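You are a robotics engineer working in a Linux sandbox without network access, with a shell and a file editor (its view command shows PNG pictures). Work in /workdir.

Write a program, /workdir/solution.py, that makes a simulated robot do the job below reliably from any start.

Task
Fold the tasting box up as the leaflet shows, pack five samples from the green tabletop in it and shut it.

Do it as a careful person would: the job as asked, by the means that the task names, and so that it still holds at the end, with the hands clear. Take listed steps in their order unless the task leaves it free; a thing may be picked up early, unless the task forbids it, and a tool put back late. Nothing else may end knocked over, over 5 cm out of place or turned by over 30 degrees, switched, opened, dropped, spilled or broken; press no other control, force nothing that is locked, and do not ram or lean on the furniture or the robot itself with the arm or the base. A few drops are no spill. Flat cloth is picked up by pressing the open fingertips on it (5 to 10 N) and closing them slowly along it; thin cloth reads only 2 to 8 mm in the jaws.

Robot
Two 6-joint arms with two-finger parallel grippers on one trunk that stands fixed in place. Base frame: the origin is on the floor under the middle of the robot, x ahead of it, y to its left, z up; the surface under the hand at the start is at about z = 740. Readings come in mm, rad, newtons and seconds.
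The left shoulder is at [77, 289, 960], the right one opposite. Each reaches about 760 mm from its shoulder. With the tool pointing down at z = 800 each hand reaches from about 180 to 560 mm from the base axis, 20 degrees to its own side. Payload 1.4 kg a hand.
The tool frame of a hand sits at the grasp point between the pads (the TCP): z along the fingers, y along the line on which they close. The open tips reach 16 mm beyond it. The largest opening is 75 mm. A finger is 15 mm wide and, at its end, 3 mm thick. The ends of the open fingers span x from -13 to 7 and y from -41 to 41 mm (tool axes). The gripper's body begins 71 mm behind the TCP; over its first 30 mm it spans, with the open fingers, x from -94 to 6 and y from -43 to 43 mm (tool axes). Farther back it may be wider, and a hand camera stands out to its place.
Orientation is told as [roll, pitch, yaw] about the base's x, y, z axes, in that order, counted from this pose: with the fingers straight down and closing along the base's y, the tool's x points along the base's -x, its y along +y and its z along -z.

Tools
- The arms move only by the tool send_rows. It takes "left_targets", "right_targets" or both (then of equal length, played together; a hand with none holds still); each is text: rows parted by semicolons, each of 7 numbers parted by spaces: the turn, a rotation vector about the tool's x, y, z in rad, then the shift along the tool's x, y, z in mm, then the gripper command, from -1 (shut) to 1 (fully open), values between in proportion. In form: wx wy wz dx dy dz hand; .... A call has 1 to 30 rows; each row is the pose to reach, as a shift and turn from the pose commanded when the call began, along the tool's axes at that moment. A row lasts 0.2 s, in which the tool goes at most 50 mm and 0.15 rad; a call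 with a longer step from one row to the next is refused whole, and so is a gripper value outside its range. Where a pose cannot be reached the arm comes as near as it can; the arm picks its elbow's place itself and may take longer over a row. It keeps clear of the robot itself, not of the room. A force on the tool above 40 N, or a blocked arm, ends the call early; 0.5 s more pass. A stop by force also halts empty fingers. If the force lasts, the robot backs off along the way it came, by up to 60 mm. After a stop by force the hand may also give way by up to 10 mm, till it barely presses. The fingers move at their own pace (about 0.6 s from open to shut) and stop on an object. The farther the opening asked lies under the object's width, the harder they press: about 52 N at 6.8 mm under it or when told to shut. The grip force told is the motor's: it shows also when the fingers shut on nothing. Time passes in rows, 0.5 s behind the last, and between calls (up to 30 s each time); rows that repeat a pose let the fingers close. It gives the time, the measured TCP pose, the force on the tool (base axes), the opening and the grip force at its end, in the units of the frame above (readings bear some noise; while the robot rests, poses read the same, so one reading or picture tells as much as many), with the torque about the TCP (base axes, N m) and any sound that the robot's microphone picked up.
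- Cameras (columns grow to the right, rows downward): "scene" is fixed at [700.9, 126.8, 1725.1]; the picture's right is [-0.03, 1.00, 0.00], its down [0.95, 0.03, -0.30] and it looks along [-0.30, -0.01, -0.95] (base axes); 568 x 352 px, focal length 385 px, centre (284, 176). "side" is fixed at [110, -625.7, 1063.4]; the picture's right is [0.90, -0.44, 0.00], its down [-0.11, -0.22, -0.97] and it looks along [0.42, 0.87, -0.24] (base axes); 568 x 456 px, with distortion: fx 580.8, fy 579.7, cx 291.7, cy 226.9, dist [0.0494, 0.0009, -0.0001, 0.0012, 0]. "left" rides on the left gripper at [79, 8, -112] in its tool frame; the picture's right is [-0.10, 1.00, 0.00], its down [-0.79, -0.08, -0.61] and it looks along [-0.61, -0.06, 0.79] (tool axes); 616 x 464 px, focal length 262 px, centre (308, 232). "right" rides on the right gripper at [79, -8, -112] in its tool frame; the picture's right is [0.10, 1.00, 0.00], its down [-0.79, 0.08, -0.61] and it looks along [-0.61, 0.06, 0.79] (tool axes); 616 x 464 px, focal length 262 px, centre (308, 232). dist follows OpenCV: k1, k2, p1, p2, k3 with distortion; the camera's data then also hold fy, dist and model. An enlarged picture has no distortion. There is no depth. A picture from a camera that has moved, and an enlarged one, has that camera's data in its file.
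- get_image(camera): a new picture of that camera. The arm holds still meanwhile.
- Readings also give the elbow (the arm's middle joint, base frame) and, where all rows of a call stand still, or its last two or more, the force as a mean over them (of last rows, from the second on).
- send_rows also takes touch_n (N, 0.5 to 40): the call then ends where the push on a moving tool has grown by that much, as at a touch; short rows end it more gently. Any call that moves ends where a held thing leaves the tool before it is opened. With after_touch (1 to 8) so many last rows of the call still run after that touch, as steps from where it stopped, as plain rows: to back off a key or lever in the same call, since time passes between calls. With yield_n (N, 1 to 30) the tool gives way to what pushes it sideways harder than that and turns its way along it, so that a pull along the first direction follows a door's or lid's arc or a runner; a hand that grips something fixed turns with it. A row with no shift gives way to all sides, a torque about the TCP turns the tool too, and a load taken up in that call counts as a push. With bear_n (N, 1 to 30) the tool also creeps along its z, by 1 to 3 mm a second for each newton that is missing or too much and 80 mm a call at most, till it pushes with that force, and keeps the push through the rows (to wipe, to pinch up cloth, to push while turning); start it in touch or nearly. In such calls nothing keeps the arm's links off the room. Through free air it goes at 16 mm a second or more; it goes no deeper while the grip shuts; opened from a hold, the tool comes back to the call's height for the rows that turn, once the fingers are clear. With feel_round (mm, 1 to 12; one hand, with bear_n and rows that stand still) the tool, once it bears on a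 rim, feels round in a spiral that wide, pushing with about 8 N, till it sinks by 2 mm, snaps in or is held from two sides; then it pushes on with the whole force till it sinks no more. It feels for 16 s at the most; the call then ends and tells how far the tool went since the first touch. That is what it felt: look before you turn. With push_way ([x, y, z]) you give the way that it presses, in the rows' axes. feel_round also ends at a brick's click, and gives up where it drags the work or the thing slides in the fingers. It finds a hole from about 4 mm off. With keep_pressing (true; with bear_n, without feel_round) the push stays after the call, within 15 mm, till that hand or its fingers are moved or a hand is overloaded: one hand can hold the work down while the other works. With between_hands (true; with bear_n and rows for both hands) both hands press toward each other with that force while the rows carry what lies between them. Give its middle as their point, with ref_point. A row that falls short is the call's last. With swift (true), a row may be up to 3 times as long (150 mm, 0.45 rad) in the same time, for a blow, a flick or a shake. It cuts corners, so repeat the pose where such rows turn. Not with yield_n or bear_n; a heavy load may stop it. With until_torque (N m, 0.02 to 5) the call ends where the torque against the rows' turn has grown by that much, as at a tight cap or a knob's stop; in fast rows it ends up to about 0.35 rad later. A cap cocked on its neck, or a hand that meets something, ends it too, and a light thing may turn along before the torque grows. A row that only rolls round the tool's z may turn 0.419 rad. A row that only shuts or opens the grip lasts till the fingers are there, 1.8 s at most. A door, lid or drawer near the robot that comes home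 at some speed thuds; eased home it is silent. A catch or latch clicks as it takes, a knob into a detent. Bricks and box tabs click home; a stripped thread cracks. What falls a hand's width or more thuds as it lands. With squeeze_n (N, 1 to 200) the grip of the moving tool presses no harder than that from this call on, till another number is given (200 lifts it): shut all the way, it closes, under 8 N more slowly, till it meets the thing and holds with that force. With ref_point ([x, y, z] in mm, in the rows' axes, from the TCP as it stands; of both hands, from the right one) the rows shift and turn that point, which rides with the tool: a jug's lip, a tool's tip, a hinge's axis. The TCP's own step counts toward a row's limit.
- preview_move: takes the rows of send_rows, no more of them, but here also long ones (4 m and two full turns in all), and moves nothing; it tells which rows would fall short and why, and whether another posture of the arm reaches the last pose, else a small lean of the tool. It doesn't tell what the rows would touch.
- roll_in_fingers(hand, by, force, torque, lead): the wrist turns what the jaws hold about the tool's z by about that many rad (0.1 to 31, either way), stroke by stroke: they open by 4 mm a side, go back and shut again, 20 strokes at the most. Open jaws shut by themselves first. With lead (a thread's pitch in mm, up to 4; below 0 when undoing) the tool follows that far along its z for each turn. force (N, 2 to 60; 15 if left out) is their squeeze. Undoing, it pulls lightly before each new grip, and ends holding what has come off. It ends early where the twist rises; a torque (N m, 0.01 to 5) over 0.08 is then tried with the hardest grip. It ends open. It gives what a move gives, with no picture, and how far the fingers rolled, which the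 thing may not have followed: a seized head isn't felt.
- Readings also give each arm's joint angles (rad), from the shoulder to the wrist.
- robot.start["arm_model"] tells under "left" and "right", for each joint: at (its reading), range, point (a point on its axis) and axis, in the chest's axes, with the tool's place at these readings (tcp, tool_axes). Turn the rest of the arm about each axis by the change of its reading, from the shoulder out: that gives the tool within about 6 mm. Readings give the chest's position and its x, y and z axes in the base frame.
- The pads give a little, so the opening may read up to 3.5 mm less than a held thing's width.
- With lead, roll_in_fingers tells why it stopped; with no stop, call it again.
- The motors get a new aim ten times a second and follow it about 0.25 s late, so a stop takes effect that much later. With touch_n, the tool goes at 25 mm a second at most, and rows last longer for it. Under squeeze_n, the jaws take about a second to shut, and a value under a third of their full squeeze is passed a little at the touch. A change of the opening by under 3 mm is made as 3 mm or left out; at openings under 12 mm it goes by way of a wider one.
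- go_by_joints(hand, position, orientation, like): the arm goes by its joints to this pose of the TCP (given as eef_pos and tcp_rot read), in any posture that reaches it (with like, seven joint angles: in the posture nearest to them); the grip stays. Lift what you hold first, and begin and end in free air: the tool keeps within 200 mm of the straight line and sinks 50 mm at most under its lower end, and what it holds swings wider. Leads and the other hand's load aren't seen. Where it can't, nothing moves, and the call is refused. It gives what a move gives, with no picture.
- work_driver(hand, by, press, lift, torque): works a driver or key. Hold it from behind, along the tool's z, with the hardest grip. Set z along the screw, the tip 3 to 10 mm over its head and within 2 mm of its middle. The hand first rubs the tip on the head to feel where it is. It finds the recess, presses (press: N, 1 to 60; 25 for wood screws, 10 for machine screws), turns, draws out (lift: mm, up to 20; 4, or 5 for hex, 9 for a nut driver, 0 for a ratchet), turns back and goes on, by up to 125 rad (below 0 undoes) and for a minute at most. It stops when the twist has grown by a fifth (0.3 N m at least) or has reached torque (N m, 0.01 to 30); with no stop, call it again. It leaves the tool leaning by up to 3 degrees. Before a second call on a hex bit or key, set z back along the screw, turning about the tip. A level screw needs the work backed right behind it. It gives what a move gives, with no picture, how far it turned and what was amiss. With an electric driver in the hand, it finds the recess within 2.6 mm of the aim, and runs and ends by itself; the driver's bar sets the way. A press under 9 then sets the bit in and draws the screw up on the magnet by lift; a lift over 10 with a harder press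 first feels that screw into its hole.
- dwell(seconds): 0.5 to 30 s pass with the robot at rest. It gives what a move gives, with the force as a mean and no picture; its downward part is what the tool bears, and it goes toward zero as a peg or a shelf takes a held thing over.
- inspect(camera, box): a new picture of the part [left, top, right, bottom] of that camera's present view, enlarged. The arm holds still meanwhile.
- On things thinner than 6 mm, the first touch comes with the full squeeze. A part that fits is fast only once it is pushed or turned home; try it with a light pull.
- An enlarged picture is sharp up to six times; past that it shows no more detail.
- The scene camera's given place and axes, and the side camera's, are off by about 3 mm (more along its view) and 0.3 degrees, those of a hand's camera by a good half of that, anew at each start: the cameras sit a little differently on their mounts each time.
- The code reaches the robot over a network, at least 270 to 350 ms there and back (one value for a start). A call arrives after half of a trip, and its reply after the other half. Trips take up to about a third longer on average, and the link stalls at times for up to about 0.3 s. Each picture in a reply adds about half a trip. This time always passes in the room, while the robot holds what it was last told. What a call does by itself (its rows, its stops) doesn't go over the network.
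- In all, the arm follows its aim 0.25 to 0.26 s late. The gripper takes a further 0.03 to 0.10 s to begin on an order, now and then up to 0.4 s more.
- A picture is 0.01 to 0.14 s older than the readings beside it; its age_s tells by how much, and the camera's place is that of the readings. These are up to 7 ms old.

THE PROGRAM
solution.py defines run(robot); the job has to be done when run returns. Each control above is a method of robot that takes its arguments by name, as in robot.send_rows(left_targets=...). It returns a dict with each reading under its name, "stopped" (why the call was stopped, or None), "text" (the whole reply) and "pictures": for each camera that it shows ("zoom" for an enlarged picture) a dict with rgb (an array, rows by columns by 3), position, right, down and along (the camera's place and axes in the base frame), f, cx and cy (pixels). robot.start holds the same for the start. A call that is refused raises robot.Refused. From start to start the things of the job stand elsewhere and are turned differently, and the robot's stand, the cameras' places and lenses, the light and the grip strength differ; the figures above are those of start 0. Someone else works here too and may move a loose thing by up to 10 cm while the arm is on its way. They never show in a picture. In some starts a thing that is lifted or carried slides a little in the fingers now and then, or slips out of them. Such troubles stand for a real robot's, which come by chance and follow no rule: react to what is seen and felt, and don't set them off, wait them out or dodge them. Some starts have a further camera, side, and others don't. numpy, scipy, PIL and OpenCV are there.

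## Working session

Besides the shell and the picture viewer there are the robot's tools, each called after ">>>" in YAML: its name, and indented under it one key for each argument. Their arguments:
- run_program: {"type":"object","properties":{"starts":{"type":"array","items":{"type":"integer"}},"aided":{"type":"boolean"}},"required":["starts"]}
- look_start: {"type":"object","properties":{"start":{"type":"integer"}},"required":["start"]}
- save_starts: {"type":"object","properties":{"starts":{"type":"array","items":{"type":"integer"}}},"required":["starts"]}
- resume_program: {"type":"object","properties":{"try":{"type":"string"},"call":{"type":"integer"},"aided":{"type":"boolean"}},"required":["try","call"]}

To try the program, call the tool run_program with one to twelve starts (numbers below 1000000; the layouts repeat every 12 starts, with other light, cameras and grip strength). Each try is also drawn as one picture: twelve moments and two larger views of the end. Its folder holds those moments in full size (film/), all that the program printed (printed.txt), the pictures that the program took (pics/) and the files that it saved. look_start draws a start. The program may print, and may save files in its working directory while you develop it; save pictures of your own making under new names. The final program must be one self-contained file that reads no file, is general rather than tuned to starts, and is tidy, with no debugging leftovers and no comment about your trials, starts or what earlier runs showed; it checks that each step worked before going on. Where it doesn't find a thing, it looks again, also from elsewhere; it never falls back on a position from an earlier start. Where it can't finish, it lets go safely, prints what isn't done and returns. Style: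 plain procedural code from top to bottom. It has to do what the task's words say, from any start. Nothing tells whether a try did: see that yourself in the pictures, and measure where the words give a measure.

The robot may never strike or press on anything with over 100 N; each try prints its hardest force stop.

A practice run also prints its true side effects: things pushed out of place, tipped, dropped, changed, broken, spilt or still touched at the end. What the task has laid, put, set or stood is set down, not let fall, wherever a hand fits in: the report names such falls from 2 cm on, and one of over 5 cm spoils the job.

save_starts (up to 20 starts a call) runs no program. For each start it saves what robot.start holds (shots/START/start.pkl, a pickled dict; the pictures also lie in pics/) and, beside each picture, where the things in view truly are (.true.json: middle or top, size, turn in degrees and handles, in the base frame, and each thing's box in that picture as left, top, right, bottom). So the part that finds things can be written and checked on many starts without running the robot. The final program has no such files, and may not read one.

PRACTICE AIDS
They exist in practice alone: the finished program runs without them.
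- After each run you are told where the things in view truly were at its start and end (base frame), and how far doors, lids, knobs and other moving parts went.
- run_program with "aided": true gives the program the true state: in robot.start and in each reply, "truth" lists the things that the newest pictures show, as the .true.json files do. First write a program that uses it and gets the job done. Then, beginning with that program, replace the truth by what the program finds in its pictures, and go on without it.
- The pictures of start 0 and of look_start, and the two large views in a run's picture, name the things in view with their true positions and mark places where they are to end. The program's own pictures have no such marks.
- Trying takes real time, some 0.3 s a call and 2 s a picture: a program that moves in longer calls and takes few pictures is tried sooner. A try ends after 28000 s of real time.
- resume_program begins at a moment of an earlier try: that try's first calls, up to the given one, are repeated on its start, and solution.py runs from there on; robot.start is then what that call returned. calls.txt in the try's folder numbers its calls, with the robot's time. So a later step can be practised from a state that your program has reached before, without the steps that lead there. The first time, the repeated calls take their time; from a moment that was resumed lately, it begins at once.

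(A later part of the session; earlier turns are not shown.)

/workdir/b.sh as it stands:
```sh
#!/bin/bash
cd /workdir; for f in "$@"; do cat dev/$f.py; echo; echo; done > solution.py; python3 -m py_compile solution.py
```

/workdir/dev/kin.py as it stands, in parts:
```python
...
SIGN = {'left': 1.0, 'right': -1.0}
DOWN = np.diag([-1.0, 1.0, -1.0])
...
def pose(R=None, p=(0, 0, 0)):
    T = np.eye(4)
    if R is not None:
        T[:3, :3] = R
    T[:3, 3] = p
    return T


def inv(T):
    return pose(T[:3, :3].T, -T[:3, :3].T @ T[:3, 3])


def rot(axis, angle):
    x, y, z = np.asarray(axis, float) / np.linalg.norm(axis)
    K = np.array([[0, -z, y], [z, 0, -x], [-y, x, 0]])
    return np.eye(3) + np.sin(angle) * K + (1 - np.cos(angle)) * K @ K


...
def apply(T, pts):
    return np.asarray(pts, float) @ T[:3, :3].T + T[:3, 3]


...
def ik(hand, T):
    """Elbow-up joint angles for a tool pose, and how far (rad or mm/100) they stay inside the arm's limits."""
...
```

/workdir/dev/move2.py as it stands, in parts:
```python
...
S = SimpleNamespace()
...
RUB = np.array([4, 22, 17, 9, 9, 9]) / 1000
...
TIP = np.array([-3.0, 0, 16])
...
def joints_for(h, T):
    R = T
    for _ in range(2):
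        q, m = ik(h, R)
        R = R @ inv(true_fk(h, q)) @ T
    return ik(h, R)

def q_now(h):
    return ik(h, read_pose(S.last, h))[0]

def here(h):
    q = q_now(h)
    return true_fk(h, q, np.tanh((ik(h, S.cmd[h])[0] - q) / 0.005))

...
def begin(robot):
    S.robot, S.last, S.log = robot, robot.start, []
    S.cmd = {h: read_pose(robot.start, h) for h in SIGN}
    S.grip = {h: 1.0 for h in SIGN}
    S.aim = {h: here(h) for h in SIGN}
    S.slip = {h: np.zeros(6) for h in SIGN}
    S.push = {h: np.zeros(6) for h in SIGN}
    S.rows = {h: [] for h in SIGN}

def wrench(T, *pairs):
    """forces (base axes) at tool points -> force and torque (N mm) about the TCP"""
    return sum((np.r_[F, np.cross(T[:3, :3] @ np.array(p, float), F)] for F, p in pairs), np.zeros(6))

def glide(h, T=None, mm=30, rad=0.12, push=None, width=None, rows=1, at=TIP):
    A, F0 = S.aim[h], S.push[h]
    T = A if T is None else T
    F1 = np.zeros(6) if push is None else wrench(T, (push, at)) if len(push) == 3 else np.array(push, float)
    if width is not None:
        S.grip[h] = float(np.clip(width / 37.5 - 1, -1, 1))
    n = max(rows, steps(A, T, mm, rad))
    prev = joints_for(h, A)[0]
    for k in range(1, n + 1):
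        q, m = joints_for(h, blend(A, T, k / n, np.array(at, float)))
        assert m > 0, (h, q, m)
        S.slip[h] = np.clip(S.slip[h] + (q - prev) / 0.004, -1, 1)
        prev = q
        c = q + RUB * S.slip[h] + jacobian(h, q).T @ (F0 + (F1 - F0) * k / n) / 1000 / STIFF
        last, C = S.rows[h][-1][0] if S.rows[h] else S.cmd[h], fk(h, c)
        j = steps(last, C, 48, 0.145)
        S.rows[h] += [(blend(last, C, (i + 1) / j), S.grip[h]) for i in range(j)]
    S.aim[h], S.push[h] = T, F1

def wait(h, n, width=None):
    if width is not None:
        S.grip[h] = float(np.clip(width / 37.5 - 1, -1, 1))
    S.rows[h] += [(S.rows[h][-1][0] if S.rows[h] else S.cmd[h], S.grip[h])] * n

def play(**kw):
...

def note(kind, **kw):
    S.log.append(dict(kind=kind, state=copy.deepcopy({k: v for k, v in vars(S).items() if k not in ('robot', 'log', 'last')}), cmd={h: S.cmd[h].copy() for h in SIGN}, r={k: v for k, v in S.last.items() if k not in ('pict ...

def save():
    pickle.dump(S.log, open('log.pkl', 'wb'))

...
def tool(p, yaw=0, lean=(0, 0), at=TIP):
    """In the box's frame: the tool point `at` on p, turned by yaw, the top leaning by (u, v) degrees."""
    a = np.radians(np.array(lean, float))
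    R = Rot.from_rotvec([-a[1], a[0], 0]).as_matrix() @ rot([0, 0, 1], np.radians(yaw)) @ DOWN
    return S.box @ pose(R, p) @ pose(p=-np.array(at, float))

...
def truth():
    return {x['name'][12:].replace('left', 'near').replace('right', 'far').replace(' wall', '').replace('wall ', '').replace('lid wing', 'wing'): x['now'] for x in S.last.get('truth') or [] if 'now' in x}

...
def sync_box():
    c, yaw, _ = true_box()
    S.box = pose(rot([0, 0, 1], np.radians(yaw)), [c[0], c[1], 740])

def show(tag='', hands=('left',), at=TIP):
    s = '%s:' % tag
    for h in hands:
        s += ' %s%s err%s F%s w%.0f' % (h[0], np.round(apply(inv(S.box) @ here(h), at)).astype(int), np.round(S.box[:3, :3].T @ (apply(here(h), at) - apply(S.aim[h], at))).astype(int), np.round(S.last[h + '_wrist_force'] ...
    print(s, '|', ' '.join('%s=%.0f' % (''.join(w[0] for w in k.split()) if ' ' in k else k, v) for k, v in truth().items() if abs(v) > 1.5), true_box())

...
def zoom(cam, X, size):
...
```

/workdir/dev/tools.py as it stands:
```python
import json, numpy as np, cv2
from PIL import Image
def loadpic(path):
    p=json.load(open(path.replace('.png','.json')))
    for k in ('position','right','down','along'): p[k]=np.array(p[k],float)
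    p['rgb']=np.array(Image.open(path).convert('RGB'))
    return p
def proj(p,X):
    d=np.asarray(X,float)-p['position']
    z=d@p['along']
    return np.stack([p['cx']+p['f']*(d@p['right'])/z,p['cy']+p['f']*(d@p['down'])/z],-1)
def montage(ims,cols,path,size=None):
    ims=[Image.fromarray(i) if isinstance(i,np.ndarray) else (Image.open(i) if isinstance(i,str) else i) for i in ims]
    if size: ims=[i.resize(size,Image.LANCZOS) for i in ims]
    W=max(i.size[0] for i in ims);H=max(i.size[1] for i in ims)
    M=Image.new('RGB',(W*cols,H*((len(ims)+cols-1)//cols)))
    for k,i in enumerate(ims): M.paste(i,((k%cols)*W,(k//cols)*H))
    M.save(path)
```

>>> run_program:
  starts: [0]
  aided: true

```text
start 0: the program ran to its end; ended at 54 s after 21 calls; force stops 0; side effects: none; picture: runs/011_start0/film.png
truly, at the start (base frame, mm): tasting box middle [419.0, 137.0, 741.0], turned 5.0 degrees; sample middle [547.0, -97.0, 751.0], turned -93.0 degrees; tasting box inside top [418.0, 139.0, 743.0], turned 5.0 degrees; sample middle [363.0, -113.0, 751.0], turned -84.0 degrees; sample middle [502.0, -109.0, 751.0], turned -87.0 degrees; sample middle [447.0, -107.0, 751.0], turned -86.0 degrees; sample middle [621.0, -152.0, 751.0], turned -75.0 degrees; tasting box left side middle [297.0, 127.0, 741.0], turned to -0.0 degrees (shut 90.0, open 0.0); tasting box left front ear middle [306.0, 24.0, 741.0], turned to -0.0 degrees (shut 90.0, open 0.0); tasting box left back ear middle [288.0, 228.0, 741.0], turned to 0.0 degrees (shut 90.0, open 0.0); tasting box front wall middle [427.0, 35.0, 741.0], turned to -0.0 degrees (shut 90.0, open 0.0); tasting box wall top middle [430.0, 6.0, 741.0], turned to 0.0 degrees (shut 90.0, open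 0.0); tasting box back wall middle [410.0, 239.0, 741.0], turned to 0.0 degrees (shut 90.0, open 0.0); tasting box inner wall middle [432.0, -22.0, 741.0], turned to 0.0 degrees (shut 90.0, open 0.0); tasting box left lid wing middle [291.0, 329.0, 741.0], turned to 0.0 degrees (shut 90.0, open 0.0); tasting box right side middle [540.0, 147.0, 741.0], turned to -0.0 degrees (shut 90.0, open 0.0)
truly, at the end (base frame, mm): tasting box middle [369.0, 133.0, 741.0], turned 6.0 degrees; sample middle [547.0, -97.0, 751.0], turned -93.0 degrees; tasting box inside top [368.0, 135.0, 743.0], turned 6.0 degrees; sample middle [363.0, -113.0, 751.0], turned -84.0 degrees; sample middle [502.0, -109.0, 751.0], turned -87.0 degrees; sample middle [447.0, -107.0, 751.0], turned -86.0 degrees; sample middle [621.0, -152.0, 751.0], turned -75.0 degrees; tasting box front wall middle [380.0, 32.0, 742.0], turned to 0.0 degrees (shut 90.0, open 0.0); tasting box right side middle [490.0, 147.0, 742.0], turned to 0.0 degrees (shut 90.0, open 0.0); tasting box wall top middle [383.0, 3.0, 742.0], turned to -0.0 degrees (shut 90.0, open 0.0); tasting box right back ear middle [478.0, 248.0, 742.0], turned to 0.4 degrees (shut 90.0, open 0.0); tasting box inner wall middle [387.0, -25.0, 742.0], turned to -0.0 degrees (shut 90.0, open 0.0); tasting box left front ear middle [259.0, 18.0, 742.0], turned to 0.0 degrees (shut 90.0, open 0.0); tasting box right front ear middle [501.0, 45.0, 742.0], turned to 0.2 degrees (shut 90.0, open 0.0); tasting box left side middle [247.0, 119.0, 742.0], turned to 0.1 degrees (shut 90.0, open 0.0); tasting box back wall middle [357.0, 235.0, 741.0], turned to -0.0 degrees (shut 90.0, open 0.0)
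truly, parts that move: tasting box left side turns from 90 (shut) to 0 (open) degrees: -0 at the start, -0 to 0.1 on the way, 0.1 at the end; tasting box left front ear turns from 90 (shut) to 0 (open) degrees: -0 at the start, -0 to -0 on the way, 0 at the end; tasting box left back ear turns from 90 (shut) to 0 (open) degrees: 0 at the start, 0 to 0.1 on the way, 0.1 at the end; tasting box front wall turns from 90 (shut) to 0 (open) degrees: -0 at the start, -0 to 0.1 on the way, 0 at the end; tasting box wall top turns from 90 (shut) to 0 (open) degrees: 0 at the start, 0 to 0 on the way, -0 at the end; tasting box back wall turns from 90 (shut) to 0 (open) degrees: 0 at the start, 0 to 0.1 on the way, -0 at the end; tasting box inner wall turns from 90 (shut) to 0 (open) degrees: 0 at the start, 0 to 0 on the way, -0 at the end; tasting box left lid wing turns from 90 (shut) to 0 (open) degrees: 0 at the start, 0 to 0 on the way, 0 at the end
press: l[-5 23  2] err[-5  3 -1] F[ 2  0 11] w75 |  ([419.0, 137.0, 741.0], 5.0, 0)
dragged: l[-29   8   3] err[19  1  0] F[6 0 4] w75 |  ([403.0, 127.0, 741.0], 3.0, 0)
up: l[-47  10  51] err[ 2  3 -2] F[ 1  0 -3] w75 |  ([402.0, 127.0, 741.0], 3.0, 0)
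down: l[86 46  6] err[-6  1  3] F[-1 -1 12] w62 r[  6 -52   1] err[-5 -7 -2] F[ 0 -1 24] w75 |  ([402.0, 127.0, 741.0], 3.0, 0)
squeeze: l[118  45   2] err[4 0 2] F[-2  1 18] w13 |  ([402.0, 127.0, 741.0], 3.0, 0)
t10: l[121  45   2] err[21  0  1] F[ 7  0 12] w0 |  ([402.0, 127.0, 741.0], 3.0, 0)
STOP stopped in row 5 (left hand): the arm was blocked (hand on something outside); the commanded pose is now the measured one
t20: l[113  46   4] err[0 0 0] F[0 1 2] w0 |  ([402.0, 127.0, 741.0], 3.0, 0)
STOP stopped in row 8 (left hand): the arm was blocked (hand on the other arm); the commanded pose is now the measured one
t30: l[108  51   6] err[0 0 0] F[2 0 1] w0 |  ([399.0, 127.0, 741.0], 4.0, 0)
open: l[78 43  5] err[21 -1  5] F[-2  2  3] w74 |  ([397.0, 127.0, 741.0], 4.0, 0)
hook: l[148  41   4] err[-4 -4 -3] F[-10   2   2] w74 |  ([396.0, 127.0, 741.0], 4.0, 0)
pull: l[132  43   0] err[-12  -2  -7] F[11 -2  0] w74 |  ([390.0, 126.0, 741.0], 6.0, 0)
arc: l[127  49   1] err[-13   4 -15] F[12  0 -4] w74 |  ([384.0, 128.0, 741.0], 7.0, 0)
arc: l[119  58   7] err[-11  13 -19] F[16  0 -8] w74 |  ([380.0, 129.0, 742.0], 8.0, 0)
arc: l[114  63  13] err[ -1  18 -19] F[17  1 -8] w74 |  ([380.0, 130.0, 741.0], 8.0, 0)
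arc: l[107  69  17] err[ 11  24 -15] F[19  3 -8] w74 |  ([378.0, 130.0, 741.0], 7.0, 0)
back: l[132  47  27] err[-3  2 -5] F[-9  2  0] w74 |  ([378.0, 130.0, 742.0], 7.0, 0)
fold: l[107  66  33] err[32 21  1] F[21  3 -2] w73 |  ([367.0, 133.0, 741.0], 6.0, 0)
back: l[129  50  29] err[ 4  5 -3] F[-8  2  1] w74 |  ([369.0, 133.0, 741.0], 6.0, 0)
```

View /workdir/runs/011_start0/film.png

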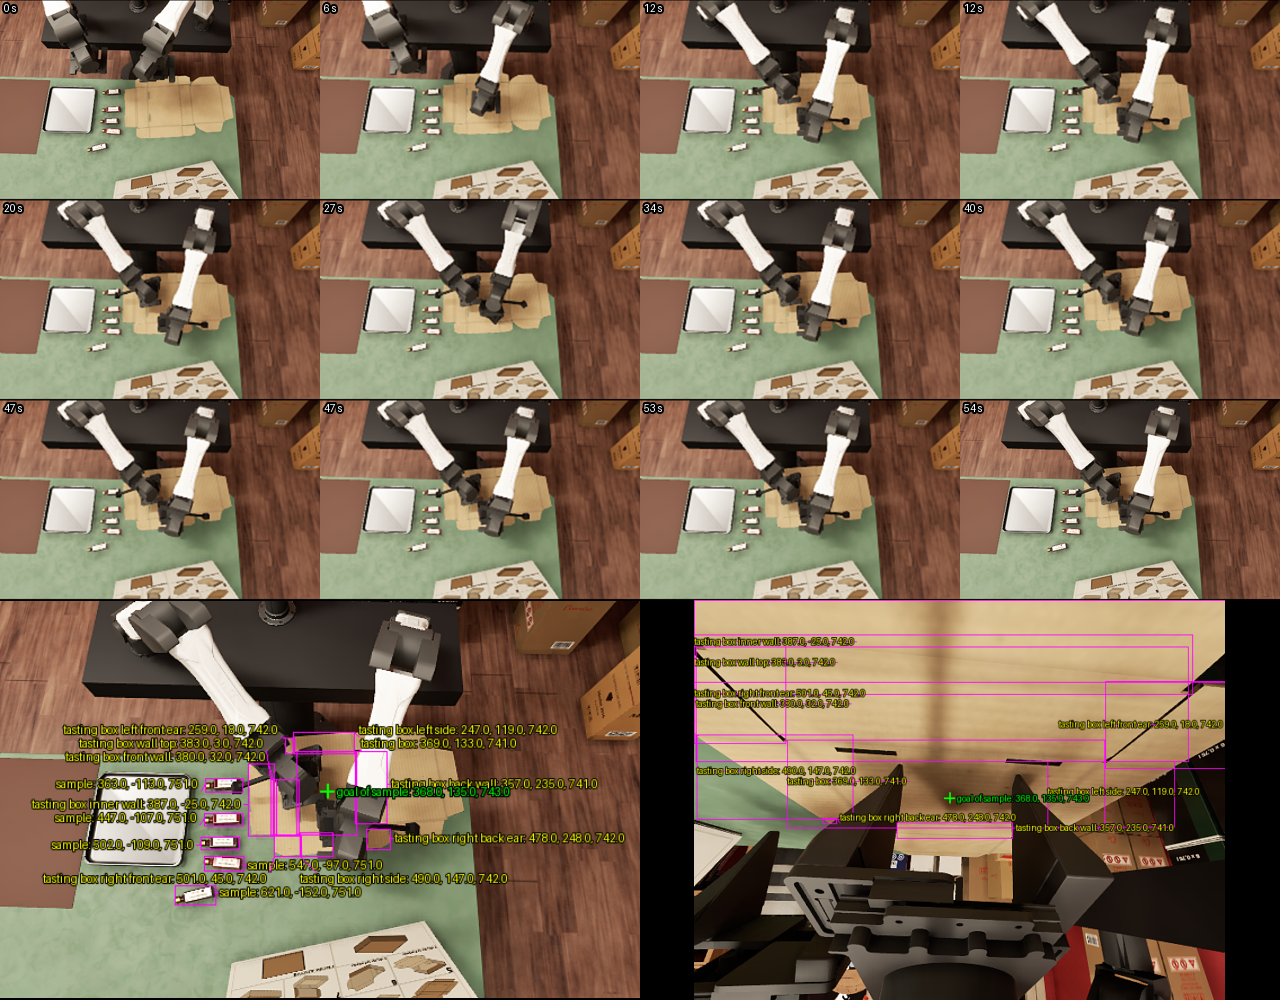

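```bash
cd /workdir; python3 - <<'E'
import re
s=open('dev/move2.py').read()
s=s.replace("    S.rows = {h: [] for h in SIGN}\n\ndef wrench","    S.rows = {h: [] for h in SIGN}\n    S.bias = {h: np.zeros(6) for h in SIGN}\n\ndef wrench")
s=s.replace("c = q + RUB * S.slip[h] +","c = q + S.bias[h] + RUB * S.slip[h] +")
s=s.replace("def note(",'''def settle(h, tol=1.0, tries=3, at=TIP, verbose=False):
    wait(h, 2); play()
    for _ in range(tries):
        miss = apply(here(h), at) - apply(S.aim[h], at)
        q = q_now(h)
        d = joints_for(h, S.aim[h])[0] - q
        if verbose: print('   settle', np.round(miss, 1), 'd', np.round(d * 1000), 'slip', np.round(S.slip[h], 1), 'e', np.round((ik(h, S.cmd[h])[0] - q) * 1000), 'bias', np.round(S.bias[h] * 1000))
        if np.linalg.norm(miss) < tol: break
        S.bias[h] += np.where(np.abs(S.slip[h]) > 0.9, d, 0) * np.where(d * S.slip[h] > 0, 1, 0.5)
        S.slip[h] = np.where(np.abs(d) > 0.0015, np.sign(d), S.slip[h])
        glide(h); wait(h, 2); play()

def note(''')
open('dev/move2.py','w').write(s)
E
cat > dev/exp_c.py <<'E'
def run(robot):
    begin(robot); sync_box()
    L, R = 'left', 'right'
    try:
        glide(R, S.aim[R] @ pose(p=[0, -200, -100]), 45)
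        for yaw, w in ((-26, 75), (64, 75), (64, 0)):
            glide(L, tool([-40, -140, 130], yaw - 5), 45, width=w); wait(L, 3); play(); settle(L, verbose=True); show('view')
            note('view', pic=zoom('side', [-40, -140, 235], 400), T=here(L))
        IN = lambda w: np.array([-3, -w / 2, 16.0])
        OUT = lambda w: np.array([-3, w / 2, 16.0])
        P = lambda u, z, t, w: tool([u, 30, z], -90, (-t, 10), at=IN(w))
        glide(L, tool([125, 30, 50], -90, (0, 10)), 45, width=66)
        for bite in range(3):
            glide(L, P(89, 10, -2, 66), 6); settle(L, verbose=True); show('hover', at=IN(66))
            T = P(89, 3, -2, 66); glide(L, T, 2); glide(L, push=wrench(T, ([0, 0, -3], IN(66)), ([0, 0, -2], OUT(66)))); wait(L, 2); play(); show('down', at=IN(66))
            T = P(92, 0, -2, 56); glide(L, T, 3, push=wrench(T, ([0, 0, -12], IN(56)), ([0, 0, -3], OUT(56))), width=0); wait(L, 6); play(squeeze_n=15)
            w = S.last['left_gripper_width']; show('squeeze', at=IN(w))
            if bite == 2: break
            for t in (15, 30):
                glide(L, P(93, 0, t, w), 3, 0.04, push=[0, 0, -14], at=IN(w)); play(); w = S.last['left_gripper_width']; show('t%d' % t, at=IN(w))
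            glide(L, P(93, 0, 8, w), 3, 0.06, push=[0, 0, -6], at=IN(w)); glide(L, P(93, 5, 5, w), rows=2, at=IN(w)); wait(L, 3, 66); play(); show('open', at=IN(66))
        for w in (42, 36, 30, 20, 10, 0):
            glide(L, P(94, 0, 0, w), push=[0, 0, -8], at=IN(w), width=w, rows=3); wait(L, 2); play(squeeze_n=200); show('w%d' % w, at=IN(S.last['left_gripper_width'])); print(S.last['left_grasp_force'])
            if S.last['left_grasp_force'] > 35: break
        zoom('side', [100, 0, 50], 300)
    finally:
        save()
E
./b.sh kin move2 exp_c; python3 dev/dry.py 0 419 137 | tail -3
```

```text
Traceback (most recent call last):
  File "/workdir/dev/dry.py", line 34, in <module>
    f=Fake(int(sys.argv[1]));solution.run(f);print('time',f.t,'calls',f.n)
                             ~~~~~~~~~~~~^^^
  File "/workdir/solution.py", line 279, in run
    glide(R, S.aim[R] @ pose(p=[0, -200, -100]), 45)
    ~~~~~^^^^^^^^^^^^^^^^^^^^^^^^^^^^^^^^^^^^^^^^^^^
  File "/workdir/solution.py", line 170, in glide
    assert m > 0, (h, q, m)
           ^^^^^
AssertionError: ('right', array([0.14511694, 0.11976208, 1.4626991 , 1.55452612, 1.56018177,
       0.13613425]), np.float64(-0.018526122745323503))
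```

```bash
cd /workdir; sed -i 's/glide(R, S.aim\[R\] @ pose(p=\[0, -200, -100\]), 45)/glide(R, pose(rot([0,1,0],-.4) @ DOWN, [420, -400, 1000]), 45)/' dev/exp_c.py; ./b.sh kin move2 exp_c; python3 dev/dry.py 0 419 137 | tail -3
```

```text
w0: l[ 39  33 -15] err[-17   3 -15] F[0 0 0] w75 |  ([419.0, 137.0, 741], 0, 0)
0.1
time 90.5 calls 50
```

>>> run_program:
  starts: [0]
  aided: true

```text
start 0: the program ran to its end; ended at 93 s after 47 calls; force stops 0; side effects: tasting box right side is still touched; picture: runs/012_start0/film.png
truly, at the start (base frame, mm): tasting box middle [419.0, 137.0, 741.0], turned 5.0 degrees; sample middle [547.0, -97.0, 751.0], turned -93.0 degrees; tasting box inside top [418.0, 139.0, 743.0], turned 5.0 degrees; sample middle [363.0, -113.0, 751.0], turned -84.0 degrees; sample middle [502.0, -109.0, 751.0], turned -87.0 degrees; sample middle [447.0, -107.0, 751.0], turned -86.0 degrees; sample middle [621.0, -152.0, 751.0], turned -75.0 degrees; tasting box left side middle [297.0, 127.0, 741.0], turned to -0.0 degrees (shut 90.0, open 0.0); tasting box left front ear middle [306.0, 24.0, 741.0], turned to -0.0 degrees (shut 90.0, open 0.0); tasting box left back ear middle [288.0, 228.0, 741.0], turned to 0.0 degrees (shut 90.0, open 0.0); tasting box front wall middle [427.0, 35.0, 741.0], turned to -0.0 degrees (shut 90.0, open 0.0); tasting box wall top middle [430.0, 6.0, 741.0], turned to 0.0 degrees (shut 90.0, open 0.0); tasting box back wall middle [410.0, 239.0, 741.0], turned to 0.0 degrees (shut 90.0, open 0.0); tasting box inner wall middle [432.0, -22.0, 741.0], turned to 0.0 degrees (shut 90.0, open 0.0); tasting box left lid wing middle [291.0, 329.0, 741.0], turned to 0.0 degrees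 (shut 90.0, open 0.0); tasting box right side middle [540.0, 147.0, 741.0], turned to -0.0 degrees (shut 90.0, open 0.0)
truly, at the end (base frame, mm): tasting box middle [418.0, 138.0, 741.0], turned 5.0 degrees; sample middle [547.0, -97.0, 751.0], turned -93.0 degrees; tasting box inside top [418.0, 139.0, 743.0], turned 5.0 degrees; sample middle [363.0, -113.0, 751.0], turned -84.0 degrees; sample middle [502.0, -109.0, 751.0], turned -87.0 degrees; sample middle [447.0, -107.0, 751.0], turned -86.0 degrees; sample middle [621.0, -152.0, 751.0], turned -75.0 degrees; tasting box right side middle [540.0, 149.0, 741.0], turned to 0.0 degrees (shut 90.0, open 0.0); tasting box right back ear middle [530.0, 250.0, 742.0], turned to 0.3 degrees (shut 90.0, open 0.0); tasting box back wall middle [409.0, 239.0, 741.0], turned to 0.0 degrees (shut 90.0, open 0.0); tasting box right front ear middle [549.0, 47.0, 742.0], turned to 0.3 degrees (shut 90.0, open 0.0); tasting box right lid wing middle [510.0, 349.0, 742.0], turned to 0.0 degrees (shut 90.0, open 0.0); tasting box front wall middle [428.0, 36.0, 742.0], turned to 0.0 degrees (shut 90.0, open 0.0); tasting box lid middle [400.0, 336.0, 742.0], turned to -0.0 degrees (shut 90.0, open 0.0); tasting box wall top middle [431.0, 7.0, 742.0], turned to -0.0 degrees (shut 90.0, open 0.0); tasting box inner wall middle [433.0, -21.0, 742.0], turned to -0.0 degrees (shut 90.0, open 0.0)
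truly, parts that move: tasting box left side turns from 90 (shut) to 0 (open) degrees: -0 at the start, -0 to -0 on the way, -0 at the end; tasting box left front ear turns from 90 (shut) to 0 (open) degrees: -0 at the start, -0 to -0 on the way, -0 at the end; tasting box left back ear turns from 90 (shut) to 0 (open) degrees: 0 at the start, 0 to 0 on the way, 0 at the end; tasting box front wall turns from 90 (shut) to 0 (open) degrees: -0 at the start, -0 to 0.2 on the way, 0 at the end; tasting box wall top turns from 90 (shut) to 0 (open) degrees: 0 at the start, 0 to 0 on the way, -0 at the end; tasting box back wall turns from 90 (shut) to 0 (open) degrees: 0 at the start, 0 to 0.2 on the way, 0 at the end; tasting box inner wall turns from 90 (shut) to 0 (open) degrees: 0 at the start, 0 to 0 on the way, -0 at the end; tasting box left lid wing turns from 90 (shut) to 0 (open) degrees: 0 at the start, 0 to 0 on the way, 0 at the end
  3] err[ 0 -1  0] F[ 4 -1 11] w20 |  ([420.0, 137.0, 741.0], 5.0, 0)
t30: l[102  31   2] err[ 0  0 -3] F[ 7 -1  8] w0 |  ([419.0, 138.0, 741.0], 5.0, 0)
open: l[63 26  6] err[ 3 -3  4] F[-7  2  1] w66 |  ([419.0, 138.0, 742.0], 5.0, 0)
   settle [ 2.1 -1.9  5. ] d [ -1.  21. -23.  22.  -1.  -2.] slip [-1.  1. -1.  1. -1. -1.] e [ -5.  37. -36.  22. -10.  -9.] bias [-0. -6.  4. -9.  0.  2.]
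   settle [ 0.1 -1.1 -0.3] d [-0. -5.  6. -3. -1.  4.] slip [-1.  1. -1.  1. -1. -1.] e [ -5.  32. -31.  18. -11.  -6.] bias [ -1.  15. -19.  13.  -1.  -0.]
   settle [-0.1 -0.7 -0.5] d [ 0. -4.  9. -7. -1. -2.] slip [-1. -1.  1. -1. -1.  1.] e [ -5. -14.   9.  -5. -12.   9.] bias [ -1.  13. -17.  11.  -2.   2.]
hover: l[89 29 10] err[ 0 -1  0] F[ 2 -1 -1] w66 |  ([419.0, 138.0, 742.0], 5.0, 0)
down: l[86 30  3] err[-3  0  0] F[ 2 -1  9] w66 |  ([419.0, 138.0, 742.0], 5.0, 0)
squeeze: l[99 30  1] err[4 0 1] F[ 4 -2 16] w49 | fs=2 ([419.0, 138.0, 741.0], 5.0, 0)
t15: l[101  29   3] err[ 1 -1  1] F[ 3  0 14] w35 |  ([420.0, 138.0, 741.0], 5.0, 0)
t30: l[101  31   2] err[-7  1 -6] F[ 2 -2 12] w0 |  ([421.0, 138.0, 741.0], 5.0, 0)
open: l[66 27  4] err[ 6 -3  2] F[-6  0  1] w66 | fs=2 ([415.0, 137.0, 741.0], 5.0, 0)
   settle [ 0.1 -1.6 -0.8] d [-2. -5.  4.  1. -5. -3.] slip [-1.  1. -1.  1. -1. -1.] e [ -7.  30. -30.  21. -16. -10.] bias [ -1.  13. -17.  11.  -2.   2.]
   settle [-2.6 -1.1 -1.1] d [ 1. -1.  1. -9.  6. -3.] slip [-1. -1.  1.  1. -1. -1.] e [ -6. -13.   3.  12. -11. -13.] bias [ -3.  10. -15.  12.  -7.  -1.]
   settle [-5.7  0.8 -6.2] d [  2.  -1. -19.   4.   3.   4.] slip [-1. -1.  1. -1.  1. -1.] e [ -5. -14. -15.   3.   8.  -8.] bias [ -3.   9. -14.   7.  -4.  -4.]
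hover: l[94 28 13] err[ 5 -2  3] F[ 0  0 -2] w66 | fs=2 ([416.0, 137.0, 741.0], 5.0, 0)
down: l[89 28  3] err[ 0 -2  0] F[ 2 -1  8] w66 | fs=2 ([416.0, 137.0, 741.0], 5.0, 0)
squeeze: l[100  28   2] err[ 3 -2  2] F[-1  0 11] w46 | fs=4 ([418.0, 137.0, 741.0], 5.0, 0)
w42: l[103  29   4] err[10 -1  4] F[10 -3  7] w44 | fs=6 ([418.0, 137.0, 741.0], 5.0, 0)
6.5
w36: l[108  29   3] err[14 -1  3] F[ 9 -2  7] w36 |  ([415.0, 137.0, 741.0], 5.0, 0)
0.1
w30: l[109  30   4] err[15  0  4] F[10 -2  6] w30 |  ([415.0, 137.0, 742.0], 5.0, 0)
0.0
w20: l[109  30   3] err[15  0  3] F[ 9 -2  7] w20 |  ([416.0, 137.0, 742.0], 5.0, 0)
0.1
w10: l[110  30   3] err[16  0  3] F[ 9 -1  6] w10 |  ([417.0, 137.0, 742.0], 5.0, 0)
0.1
w0: l[111  30   4] err[17  0  4] F[ 9 -2  5] w0 |  ([418.0, 138.0, 741.0], 5.0, 0)
39.9
```

```bash
cd /workdir; head -32 runs/012_start0/printed.txt; python3 - <<'E'
import sys,glob; sys.path.insert(0,'/workdir/dev')
from tools import *
montage(sorted(glob.glob('/workdir/runs/012_start0/pics/*zoom.png')),2,'/tmp/m.png')
E
```

```text
   settle [-0.2 -0.4 -2.2] d [ -2.   6. -22.  18.  -1.  -1.] slip [ 1.  1. -1.  1.  1. -1.] e [  2.  28. -39.  27.   8. -10.] bias [0. 0. 0. 0. 0. 0.]
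   settle [0.6 0.6 3.8] d [ 3.  7.  1. -3.  0.  5.] slip [-1.  1. -1.  1.  1. -1.] e [ -2.  35. -38.  24.   9.  -4.] bias [ -1.   6. -22.  18.  -0.  -1.]
   settle [ 2.6 -2.6 -0. ] d [ -2. -16.  29.  -6.  -2.  -3.] slip [ 1.  1. -1. -1.  1.  1.] e [ 2. 19. -9.  1.  7.  8.] bias [  0.  13. -21.  16.  -0.   2.]
view: l[ -43 -135  123] err[-3  5 -7] F[ 9 -8  1] w75 |  ([419.0, 137.0, 741.0], 5.0, 0)
   settle [-4.4  1.5 -5.5] d [ -0. -11.  -2. -11.   4.   1.] slip [-0.6 -1.   1.  -1.  -0.7  1. ] e [ -3. -27.   8.  -9.  -4.  10.] bias [-1.  5. -7. 10. -1.  0.]
   settle [ 0.9 -1.7  2.2] d [  0.  -3.  18. -10.  -0.  -5.] slip [-0.6 -1.  -1.  -1.   1.   1. ] e [ -3. -30.  -7. -19.   8.   6.] bias [-1. -5. -8. -0. -1.  1.]
   settle [-0.1 -0.9 -0.8] d [ 0.  3. -7.  9. -0.  1.] slip [-0.6 -1.   1.  -1.   1.  -1. ] e [ -3. -27.  11. -10.   8.  -9.] bias [ -1.  -8.   1. -10.  -1.  -1.]
view: l[ -39 -143  132] err[ 1 -3  2] F[-7  4 -1] w75 |  ([419.0, 137.0, 741.0], 5.0, 0)
   settle [ 1.9 -2.2  2.1] d [ 0. -1.  8.  3. -1.  5.] slip [-0.6  1.  -1.   1.   1.  -1. ] e [ -3.  14. -11.   7.   7.  -5.] bias [-1. -7. -2. -5. -1. -0.]
   settle [-0.1 -0.6 -0.1] d [ 0. -1. -3.  2. -2.  1.] slip [-0.6  1.   1.   1.   1.   1. ] e [-3. 14. 16.  9.  6. 12.] bias [-1. -7.  2. -2. -2.  2.]
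view: l[ -40 -141  130] err[ 0 -1  0] F[ 0 -1  2] w0 |  ([419.0, 137.0, 741.0], 5.0, 0)
   settle [-6.3  0.4 -1.1] d [  0.   3. -14.  -7.   1.  -0.] slip [-1.   1.   0.4 -1.  -1.  -1. ] e [ -5.  18.  -6. -18.  -9.  -7.] bias [-1. -7.  2. -2. -2.  2.]
   settle [ 3.3 -1.9  3.1] d [ 0. -4. 17. -4.  1. -0.] slip [-1.  1. -1. -1. -1. -1.] e [ -4.  14.   2. -23.  -9.  -8.] bias [-1. -4.  2. -9. -1.  2.]
   settle [-2.2 -0.1 -3.9] d [  1.  -0. -13.  10.   2.   1.] slip [-1. -1.  1. -1. -1. -1.] e [ -4. -28.  14. -13.  -8.  -7.] bias [ -1.  -6.  10. -14.  -1.   1.]
hover: l[91 29  8] err[ 2 -1 -2] F[ 0 -1 -2] w66 |  ([419.0, 137.0, 741.0], 5.0, 0)
down: l[88 30  3] err[-1  0  0] F[ 3 -1  8] w66 |  ([419.0, 137.0, 741.0], 5.0, 0)
squeeze: l[101  30   2] err[4 0 2] F[ 2  0 12] w47 | fs=3 ([418.0, 137.0, 741.0], 5.0, 0)
t15: l[106  30   3] err[ 0 -1  0] F[ 4 -1 11] w20 |  ([420.0, 137.0, 741.0], 5.0, 0)
t30: l[102  31   2] err[ 0  0 -3] F[ 7 -1  8] w0 |  ([419.0, 138.0, 741.0], 5.0, 0)
open: l[63 26  6] err[ 3 -3  4] F[-7  2  1] w66 |  ([419.0, 138.0, 742.0], 5.0, 0)
   settle [ 2.1 -1.9  5. ] d [ -1.  21. -23.  22.  -1.  -2.] slip [-1.  1. -1.  1. -1. -1.] e [ -5.  37. -36.  22. -10.  -9.] bias [-0. -6.  4. -9.  0.  2.]
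   settle [ 0.1 -1.1 -0.3] d [-0. -5.  6. -3. -1.  4.] slip [-1.  1. -1.  1. -1. -1.] e [ -5.  32. -31.  18. -11.  -6.] bias [ -1.  15. -19.  13.  -1.  -0.]
   settle [-0.1 -0.7 -0.5] d [ 0. -4.  9. -7. -1. -2.] slip [-1. -1.  1. -1. -1.  1.] e [ -5. -14.   9.  -5. -12.   9.] bias [ -1.  13. -17.  11.  -2.   2.]
hover: l[89 29 10] err[ 0 -1  0] F[ 2 -1 -1] w66 |  ([419.0, 138.0, 742.0], 5.0, 0)
down: l[86 30  3] err[-3  0  0] F[ 2 -1  9] w66 |  ([419.0, 138.0, 742.0], 5.0, 0)
squeeze: l[99 30  1] err[4 0 1] F[ 4 -2 16] w49 | fs=2 ([419.0, 138.0, 741.0], 5.0, 0)
t15: l[101  29   3] err[ 1 -1  1] F[ 3  0 14] w35 |  ([420.0, 138.0, 741.0], 5.0, 0)
t30: l[101  31   2] err[-7  1 -6] F[ 2 -2 12] w0 |  ([421.0, 138.0, 741.0], 5.0, 0)
open: l[66 27  4] err[ 6 -3  2] F[-6  0  1] w66 | fs=2 ([415.0, 137.0, 741.0], 5.0, 0)
   settle [ 0.1 -1.6 -0.8] d [-2. -5.  4.  1. -5. -3.] slip [-1.  1. -1.  1. -1. -1.] e [ -7.  30. -30.  21. -16. -10.] bias [ -1.  13. -17.  11.  -2.   2.]
   settle [-2.6 -1.1 -1.1] d [ 1. -1.  1. -9.  6. -3.] slip [-1. -1.  1.  1. -1. -1.] e [ -6. -13.   3.  12. -11. -13.] bias [ -3.  10. -15.  12.  -7.  -1.]
   settle [-5.7  0.8 -6.2] d [  2.  -1. -19.   4.   3.   4.] slip [-1. -1.  1. -1.  1. -1.] e [ -5. -14. -15.   3.   8.  -8.] bias [ -3.   9. -14.   7.  -4.  -4.]
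```

View /tmp/m.png

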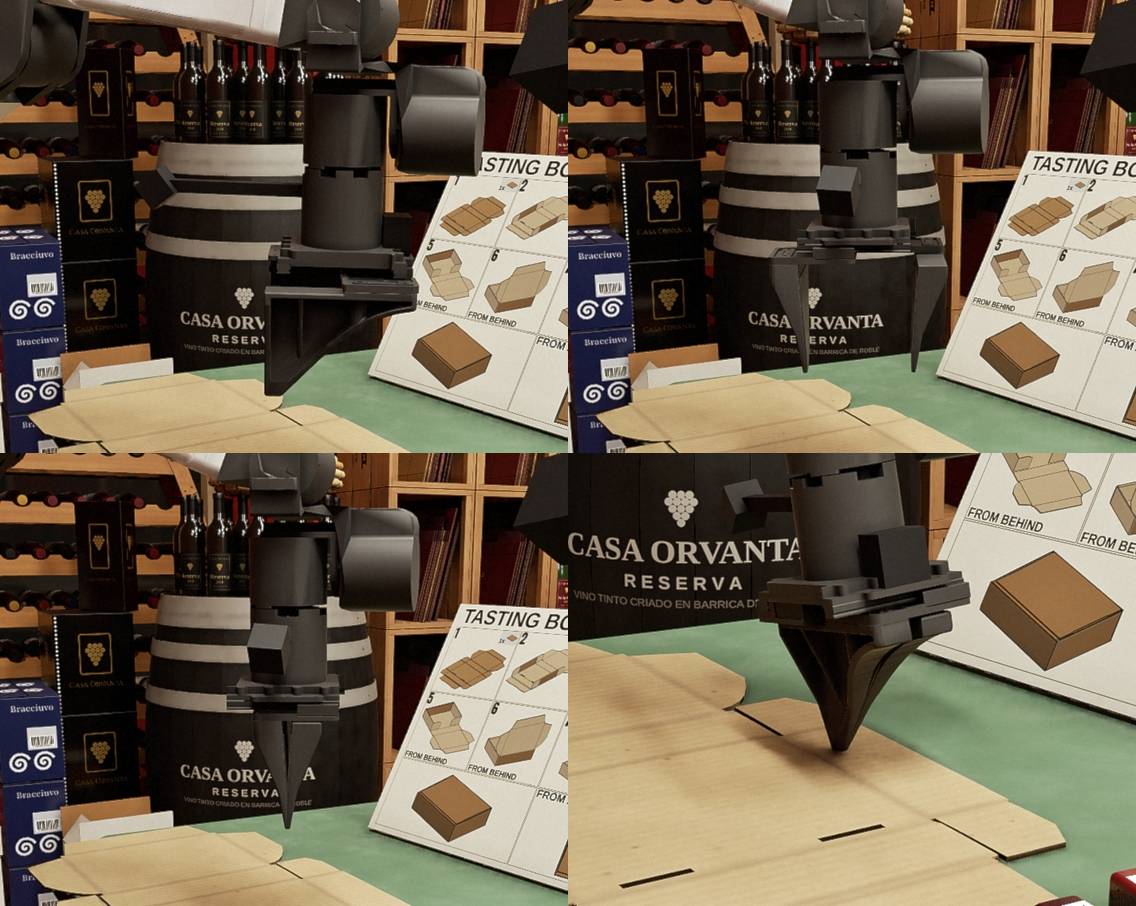

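```bash
cd /workdir
cat > dev/exp_c.py <<'E'
IN = lambda w: np.array([-3, -w / 2, 16.0])
OUT = lambda w: np.array([-3, w / 2, 16.0])
def run(robot):
    begin(robot); sync_box()
    L, R = 'left', 'right'
    try:
        glide(R, pose(rot([0,1,0],-.4) @ DOWN, [420, -400, 1000]), 45)
        glide(L, tool([0, 20, 40], 0, (0, 0)), 45); glide(L, tool([0, 20, 3], 0), 10); glide(L, push=[0, 0, -5], rows=3)
        D = pose(p=[365 - S.box[0, 3], 137 - S.box[1, 3], 0])
        glide(L, D @ S.aim[L], 8, push=[-3, 0, -5]); wait(L, 3); play(); show('dragged')
        glide(L, rows=2); glide(L, pose(p=[0, 0, 50]) @ S.aim[L], 15); wait(L, 2); play(); show('up'); sync_box()
        P = lambda u, z, t, w: tool([u, 30, z], -90, (-t, 0), at=IN(w))
        glide(L, tool([122, 30, 50], -90), 45, width=75)
        for bite in range(3):
            a0 = truth().get('far side', 0) if bite else 0
            glide(L, P(84, 12, -2, 75), 8); wait(L, 3)
            T = P(84, 3, -2, 75); glide(L, T, 3); glide(L, push=wrench(T, ([0, 0, -4], IN(75)), ([0, 0, -3], OUT(75)))); wait(L, 1); play(); show('down', at=IN(75))
            T = P(84, 0, -2, 66); glide(L, T, 3, push=wrench(T, ([0, 0, -14], IN(66)), ([0, 0, -5], OUT(66))), width=0); wait(L, 6); play(squeeze_n=8)
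            w0 = S.last['left_gripper_width']; show('squeeze %.1f' % S.last['left_grasp_force'], at=IN(w0)); print('   out', np.round(apply(inv(S.box) @ here(L), OUT(w0)), 1))
            if bite == 2: break
            for t, f in ((0, 0), (6, .1), (12, .2), (18, .5), (24, .8), (30, 1)):
                w = w0 + (48 - w0) * f
                glide(L, P(96 - (w - 48), 0, t, w), 10, 0.12, push=[0, 0, -22], at=IN(w), width=w - 2.5, rows=2)
                if t in (12, 30):
                    play(squeeze_n=200); w = S.last['left_gripper_width']; show('t%d %.1f' % (t, S.last['left_grasp_force']), at=IN(w)); print('   out', np.round(apply(inv(S.box) @ here(L), OUT(w)), 1))
            glide(L, P(96, 0, 10, w), 3, 0.08, push=[0, 0, -6], at=IN(w)); glide(L, P(96, 5, 8, w), rows=2, at=IN(w)); wait(L, 3, 75); play(); show('open', at=IN(75))
        for w in (46, 40, 34, 26, 18, 10, 0):
            glide(L, P(95, 0, -2, w), push=[0, 0, -10], at=IN(w), width=w, rows=3); wait(L, 1); play(squeeze_n=200); show('w%d %.1f' % (w, S.last['left_grasp_force']), at=IN(S.last['left_gripper_width']))
            if S.last['left_grasp_force'] > 35: break
        zoom('side', [100, 0, 50], 300)
    finally:
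        save()
E
./b.sh kin move2 exp_c; python3 dev/dry.py 0 365 137 | tail -3
```

```text
w10 0.1: l[ 48  26 -19] err[-15  -4 -20] F[0 0 0] w75 |  ([365.0, 137.0, 741], 0, 0)
w0 0.1: l[ 41  26 -18] err[-16  -4 -19] F[0 0 0] w75 |  ([365.0, 137.0, 741], 0, 0)
time 52.449999999999996 calls 22
```

>>> run_program:
  starts: [0]
  aided: true

```text
start 0: the program ran to its end; ended at 54 s after 22 calls; force stops 0; side effects: tasting box right side is still touched; picture: runs/013_start0/film.png
truly, at the start (base frame, mm): tasting box middle [419.0, 137.0, 741.0], turned 5.0 degrees; sample middle [547.0, -97.0, 751.0], turned -93.0 degrees; tasting box inside top [418.0, 139.0, 743.0], turned 5.0 degrees; sample middle [363.0, -113.0, 751.0], turned -84.0 degrees; sample middle [502.0, -109.0, 751.0], turned -87.0 degrees; sample middle [447.0, -107.0, 751.0], turned -86.0 degrees; sample middle [621.0, -152.0, 751.0], turned -75.0 degrees; tasting box left side middle [297.0, 127.0, 741.0], turned to -0.0 degrees (shut 90.0, open 0.0); tasting box left front ear middle [306.0, 24.0, 741.0], turned to -0.0 degrees (shut 90.0, open 0.0); tasting box left back ear middle [288.0, 228.0, 741.0], turned to 0.0 degrees (shut 90.0, open 0.0); tasting box front wall middle [427.0, 35.0, 741.0], turned to -0.0 degrees (shut 90.0, open 0.0); tasting box wall top middle [430.0, 6.0, 741.0], turned to 0.0 degrees (shut 90.0, open 0.0); tasting box back wall middle [410.0, 239.0, 741.0], turned to 0.0 degrees (shut 90.0, open 0.0); tasting box inner wall middle [432.0, -22.0, 741.0], turned to 0.0 degrees (shut 90.0, open 0.0); tasting box left lid wing middle [291.0, 329.0, 741.0], turned to 0.0 degrees (shut 90.0, open 0.0); tasting box right side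 middle [540.0, 147.0, 741.0], turned to -0.0 degrees (shut 90.0, open 0.0)
truly, at the end (base frame, mm): tasting box middle [381.0, 135.0, 742.0], turned 2.0 degrees; sample middle [547.0, -97.0, 751.0], turned -93.0 degrees; tasting box inside top [381.0, 136.0, 743.0], turned 2.0 degrees; sample middle [363.0, -113.0, 751.0], turned -84.0 degrees; sample middle [502.0, -109.0, 751.0], turned -87.0 degrees; sample middle [447.0, -107.0, 751.0], turned -86.0 degrees; sample middle [621.0, -152.0, 751.0], turned -75.0 degrees; tasting box right side middle [503.0, 139.0, 741.0], turned to 0.1 degrees (shut 90.0, open 0.0); tasting box right back ear middle [500.0, 241.0, 742.0], turned to 0.8 degrees (shut 90.0, open 0.0); tasting box back wall middle [378.0, 237.0, 742.0], turned to 0.1 degrees (shut 90.0, open 0.0); tasting box right front ear middle [507.0, 37.0, 742.0], turned to 0.5 degrees (shut 90.0, open 0.0); tasting box right lid wing middle [485.0, 341.0, 742.0], turned to 0.1 degrees (shut 90.0, open 0.0); tasting box front wall middle [385.0, 32.0, 742.0], turned to 0.3 degrees (shut 90.0, open 0.0); tasting box wall top middle [386.0, 4.0, 742.0], turned to -0.1 degrees (shut 90.0, open 0.0); tasting box lid middle [374.0, 334.0, 742.0], turned to -0.0 degrees (shut 90.0, open 0.0); tasting box inner wall middle [387.0, -25.0, 742.0], turned to -0.1 degrees (shut 90.0, open 0.0)
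truly, parts that move: tasting box left side turns from 90 (shut) to 0 (open) degrees: -0 at the start, -0 to 0.1 on the way, 0.1 at the end; tasting box left front ear turns from 90 (shut) to 0 (open) degrees: -0 at the start, -0 to -0 on the way, 0 at the end; tasting box left back ear turns from 90 (shut) to 0 (open) degrees: 0 at the start, 0 to 0.1 on the way, 0.1 at the end; tasting box front wall turns from 90 (shut) to 0 (open) degrees: -0 at the start, -0 to 0.5 on the way, 0.3 at the end; tasting box wall top turns from 90 (shut) to 0 (open) degrees: 0 at the start, -0.1 to 0 on the way, -0.1 at the end; tasting box back wall turns from 90 (shut) to 0 (open) degrees: 0 at the start, 0 to 0.2 on the way, 0.1 at the end; tasting box inner wall turns from 90 (shut) to 0 (open) degrees: 0 at the start, -0.1 to 0 on the way, -0.1 at the end; tasting box left lid wing turns from 90 (shut) to 0 (open) degrees: 0 at the start, 0 to 0 on the way, 0 at the end
dragged: l[-58  29   2] err[-4  4 -1] F[7 0 3] w75 |  ([388.0, 136.0, 741.0], 3.0, 0)
up: l[-53  26  52] err[ 1  1 -1] F[ 0  0 -4] w75 |  ([387.0, 136.0, 741.0], 3.0, 0)
down: l[81 29  2] err[-3 -1 -1] F[ 6 -3 11] w75 |  ([387.0, 136.0, 741.0], 3.0, 0)
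squeeze 11.7: l[84 29  0] err[ 0 -1  0] F[ 6 -2 17] w66 |  ([389.0, 136.0, 741.0], 3.0, 0)
   out [149.6  28.2  -1.9]
t12 5.8: l[86 28  0] err[ 4 -2  0] F[ 5 -1 19] w61 | fs=18 ([388.0, 136.0, 741.0], 3.0, 0)
   out [145.7  27.9  13.4]
t30 0.0: l[86 28 -1] err[-11  -2  -2] F[ 2 -1 20] w44 | fs=3 ([386.0, 136.0, 741.0], 3.0, 0)
   out [125.8  28.   19.1]
open: l[81 28  3] err[ 0 -2  0] F[-9  3  2] w75 | fs=3 ([385.0, 136.0, 741.0], 3.0, 0)
down: l[82 29  1] err[-2 -1 -2] F[ 0 -1 10] w75 | fs=3 ([385.0, 136.0, 741.0], 3.0, 0)
squeeze 9.7: l[87 27  0] err[ 0 -3  0] F[ 4 -2 17] w60 | fs=3 ([386.0, 136.0, 741.0], 3.0, 0)
   out [147.   27.1  -2. ]
t12 12.5: l[87 28  0] err[ 1 -2  0] F[ 5  0 20] w58 | fs=19 ([386.0, 136.0, 741.0], 3.0, 0)
   out [143.7  27.8  12.1]
t30 0.0: l[87 28 -1] err[-10  -2  -2] F[ 2 -2 19] w46 | fs=3 ([384.0, 135.0, 741.0], 3.0, 0)
   out [127.5  27.7  20.3]
open: l[81 29  3] err[ 0 -1  0] F[-8  4  1] w75 | fs=3 ([382.0, 136.0, 741.0], 3.0, 0)
down: l[82 29  1] err[-2 -1 -2] F[ 5 -3 11] w75 | fs=3 ([382.0, 136.0, 741.0], 3.0, 0)
squeeze 11.5: l[86 27  0] err[-2 -3  0] F[ 6 -2 17] w58 | fs=6 ([383.0, 136.0, 741.0], 3.0, 0)
   out [143.7  26.5  -1.9]
w46 7.1: l[94 28  1] err[ 0 -2  1] F[-10   3   7] w47 | fs=8 ([380.0, 135.0, 741.0], 2.0, 0)
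w40 4.6: l[100  25   3] err[ 6 -5  3] F[ 9 -2  9] w40 | fs=9 ([380.0, 135.0, 741.0], 2.0, 0)
w34 0.0: l[105  26   2] err[10 -4  2] F[ 8 -3  8] w34 |  ([378.0, 135.0, 742.0], 2.0, 0)
w26 0.0: l[108  26   1] err[13 -4  1] F[ 6 -3  8] w26 |  ([379.0, 135.0, 741.0], 2.0, 0)
w18 0.0: l[109  26   2] err[14 -4  2] F[ 9 -2  7] w18 |  ([379.0, 135.0, 742.0], 2.0, 0)
w10 0.1: l[110  26   2] err[15 -4  2] F[ 9 -2  8] w10 |  ([380.0, 135.0, 742.0], 2.0, 0)
w0 39.5: l[110  26   2] err[15 -4  2] F[ 8 -2  8] w0 |  ([381.0, 135.0, 742.0], 2.0, 0)
```

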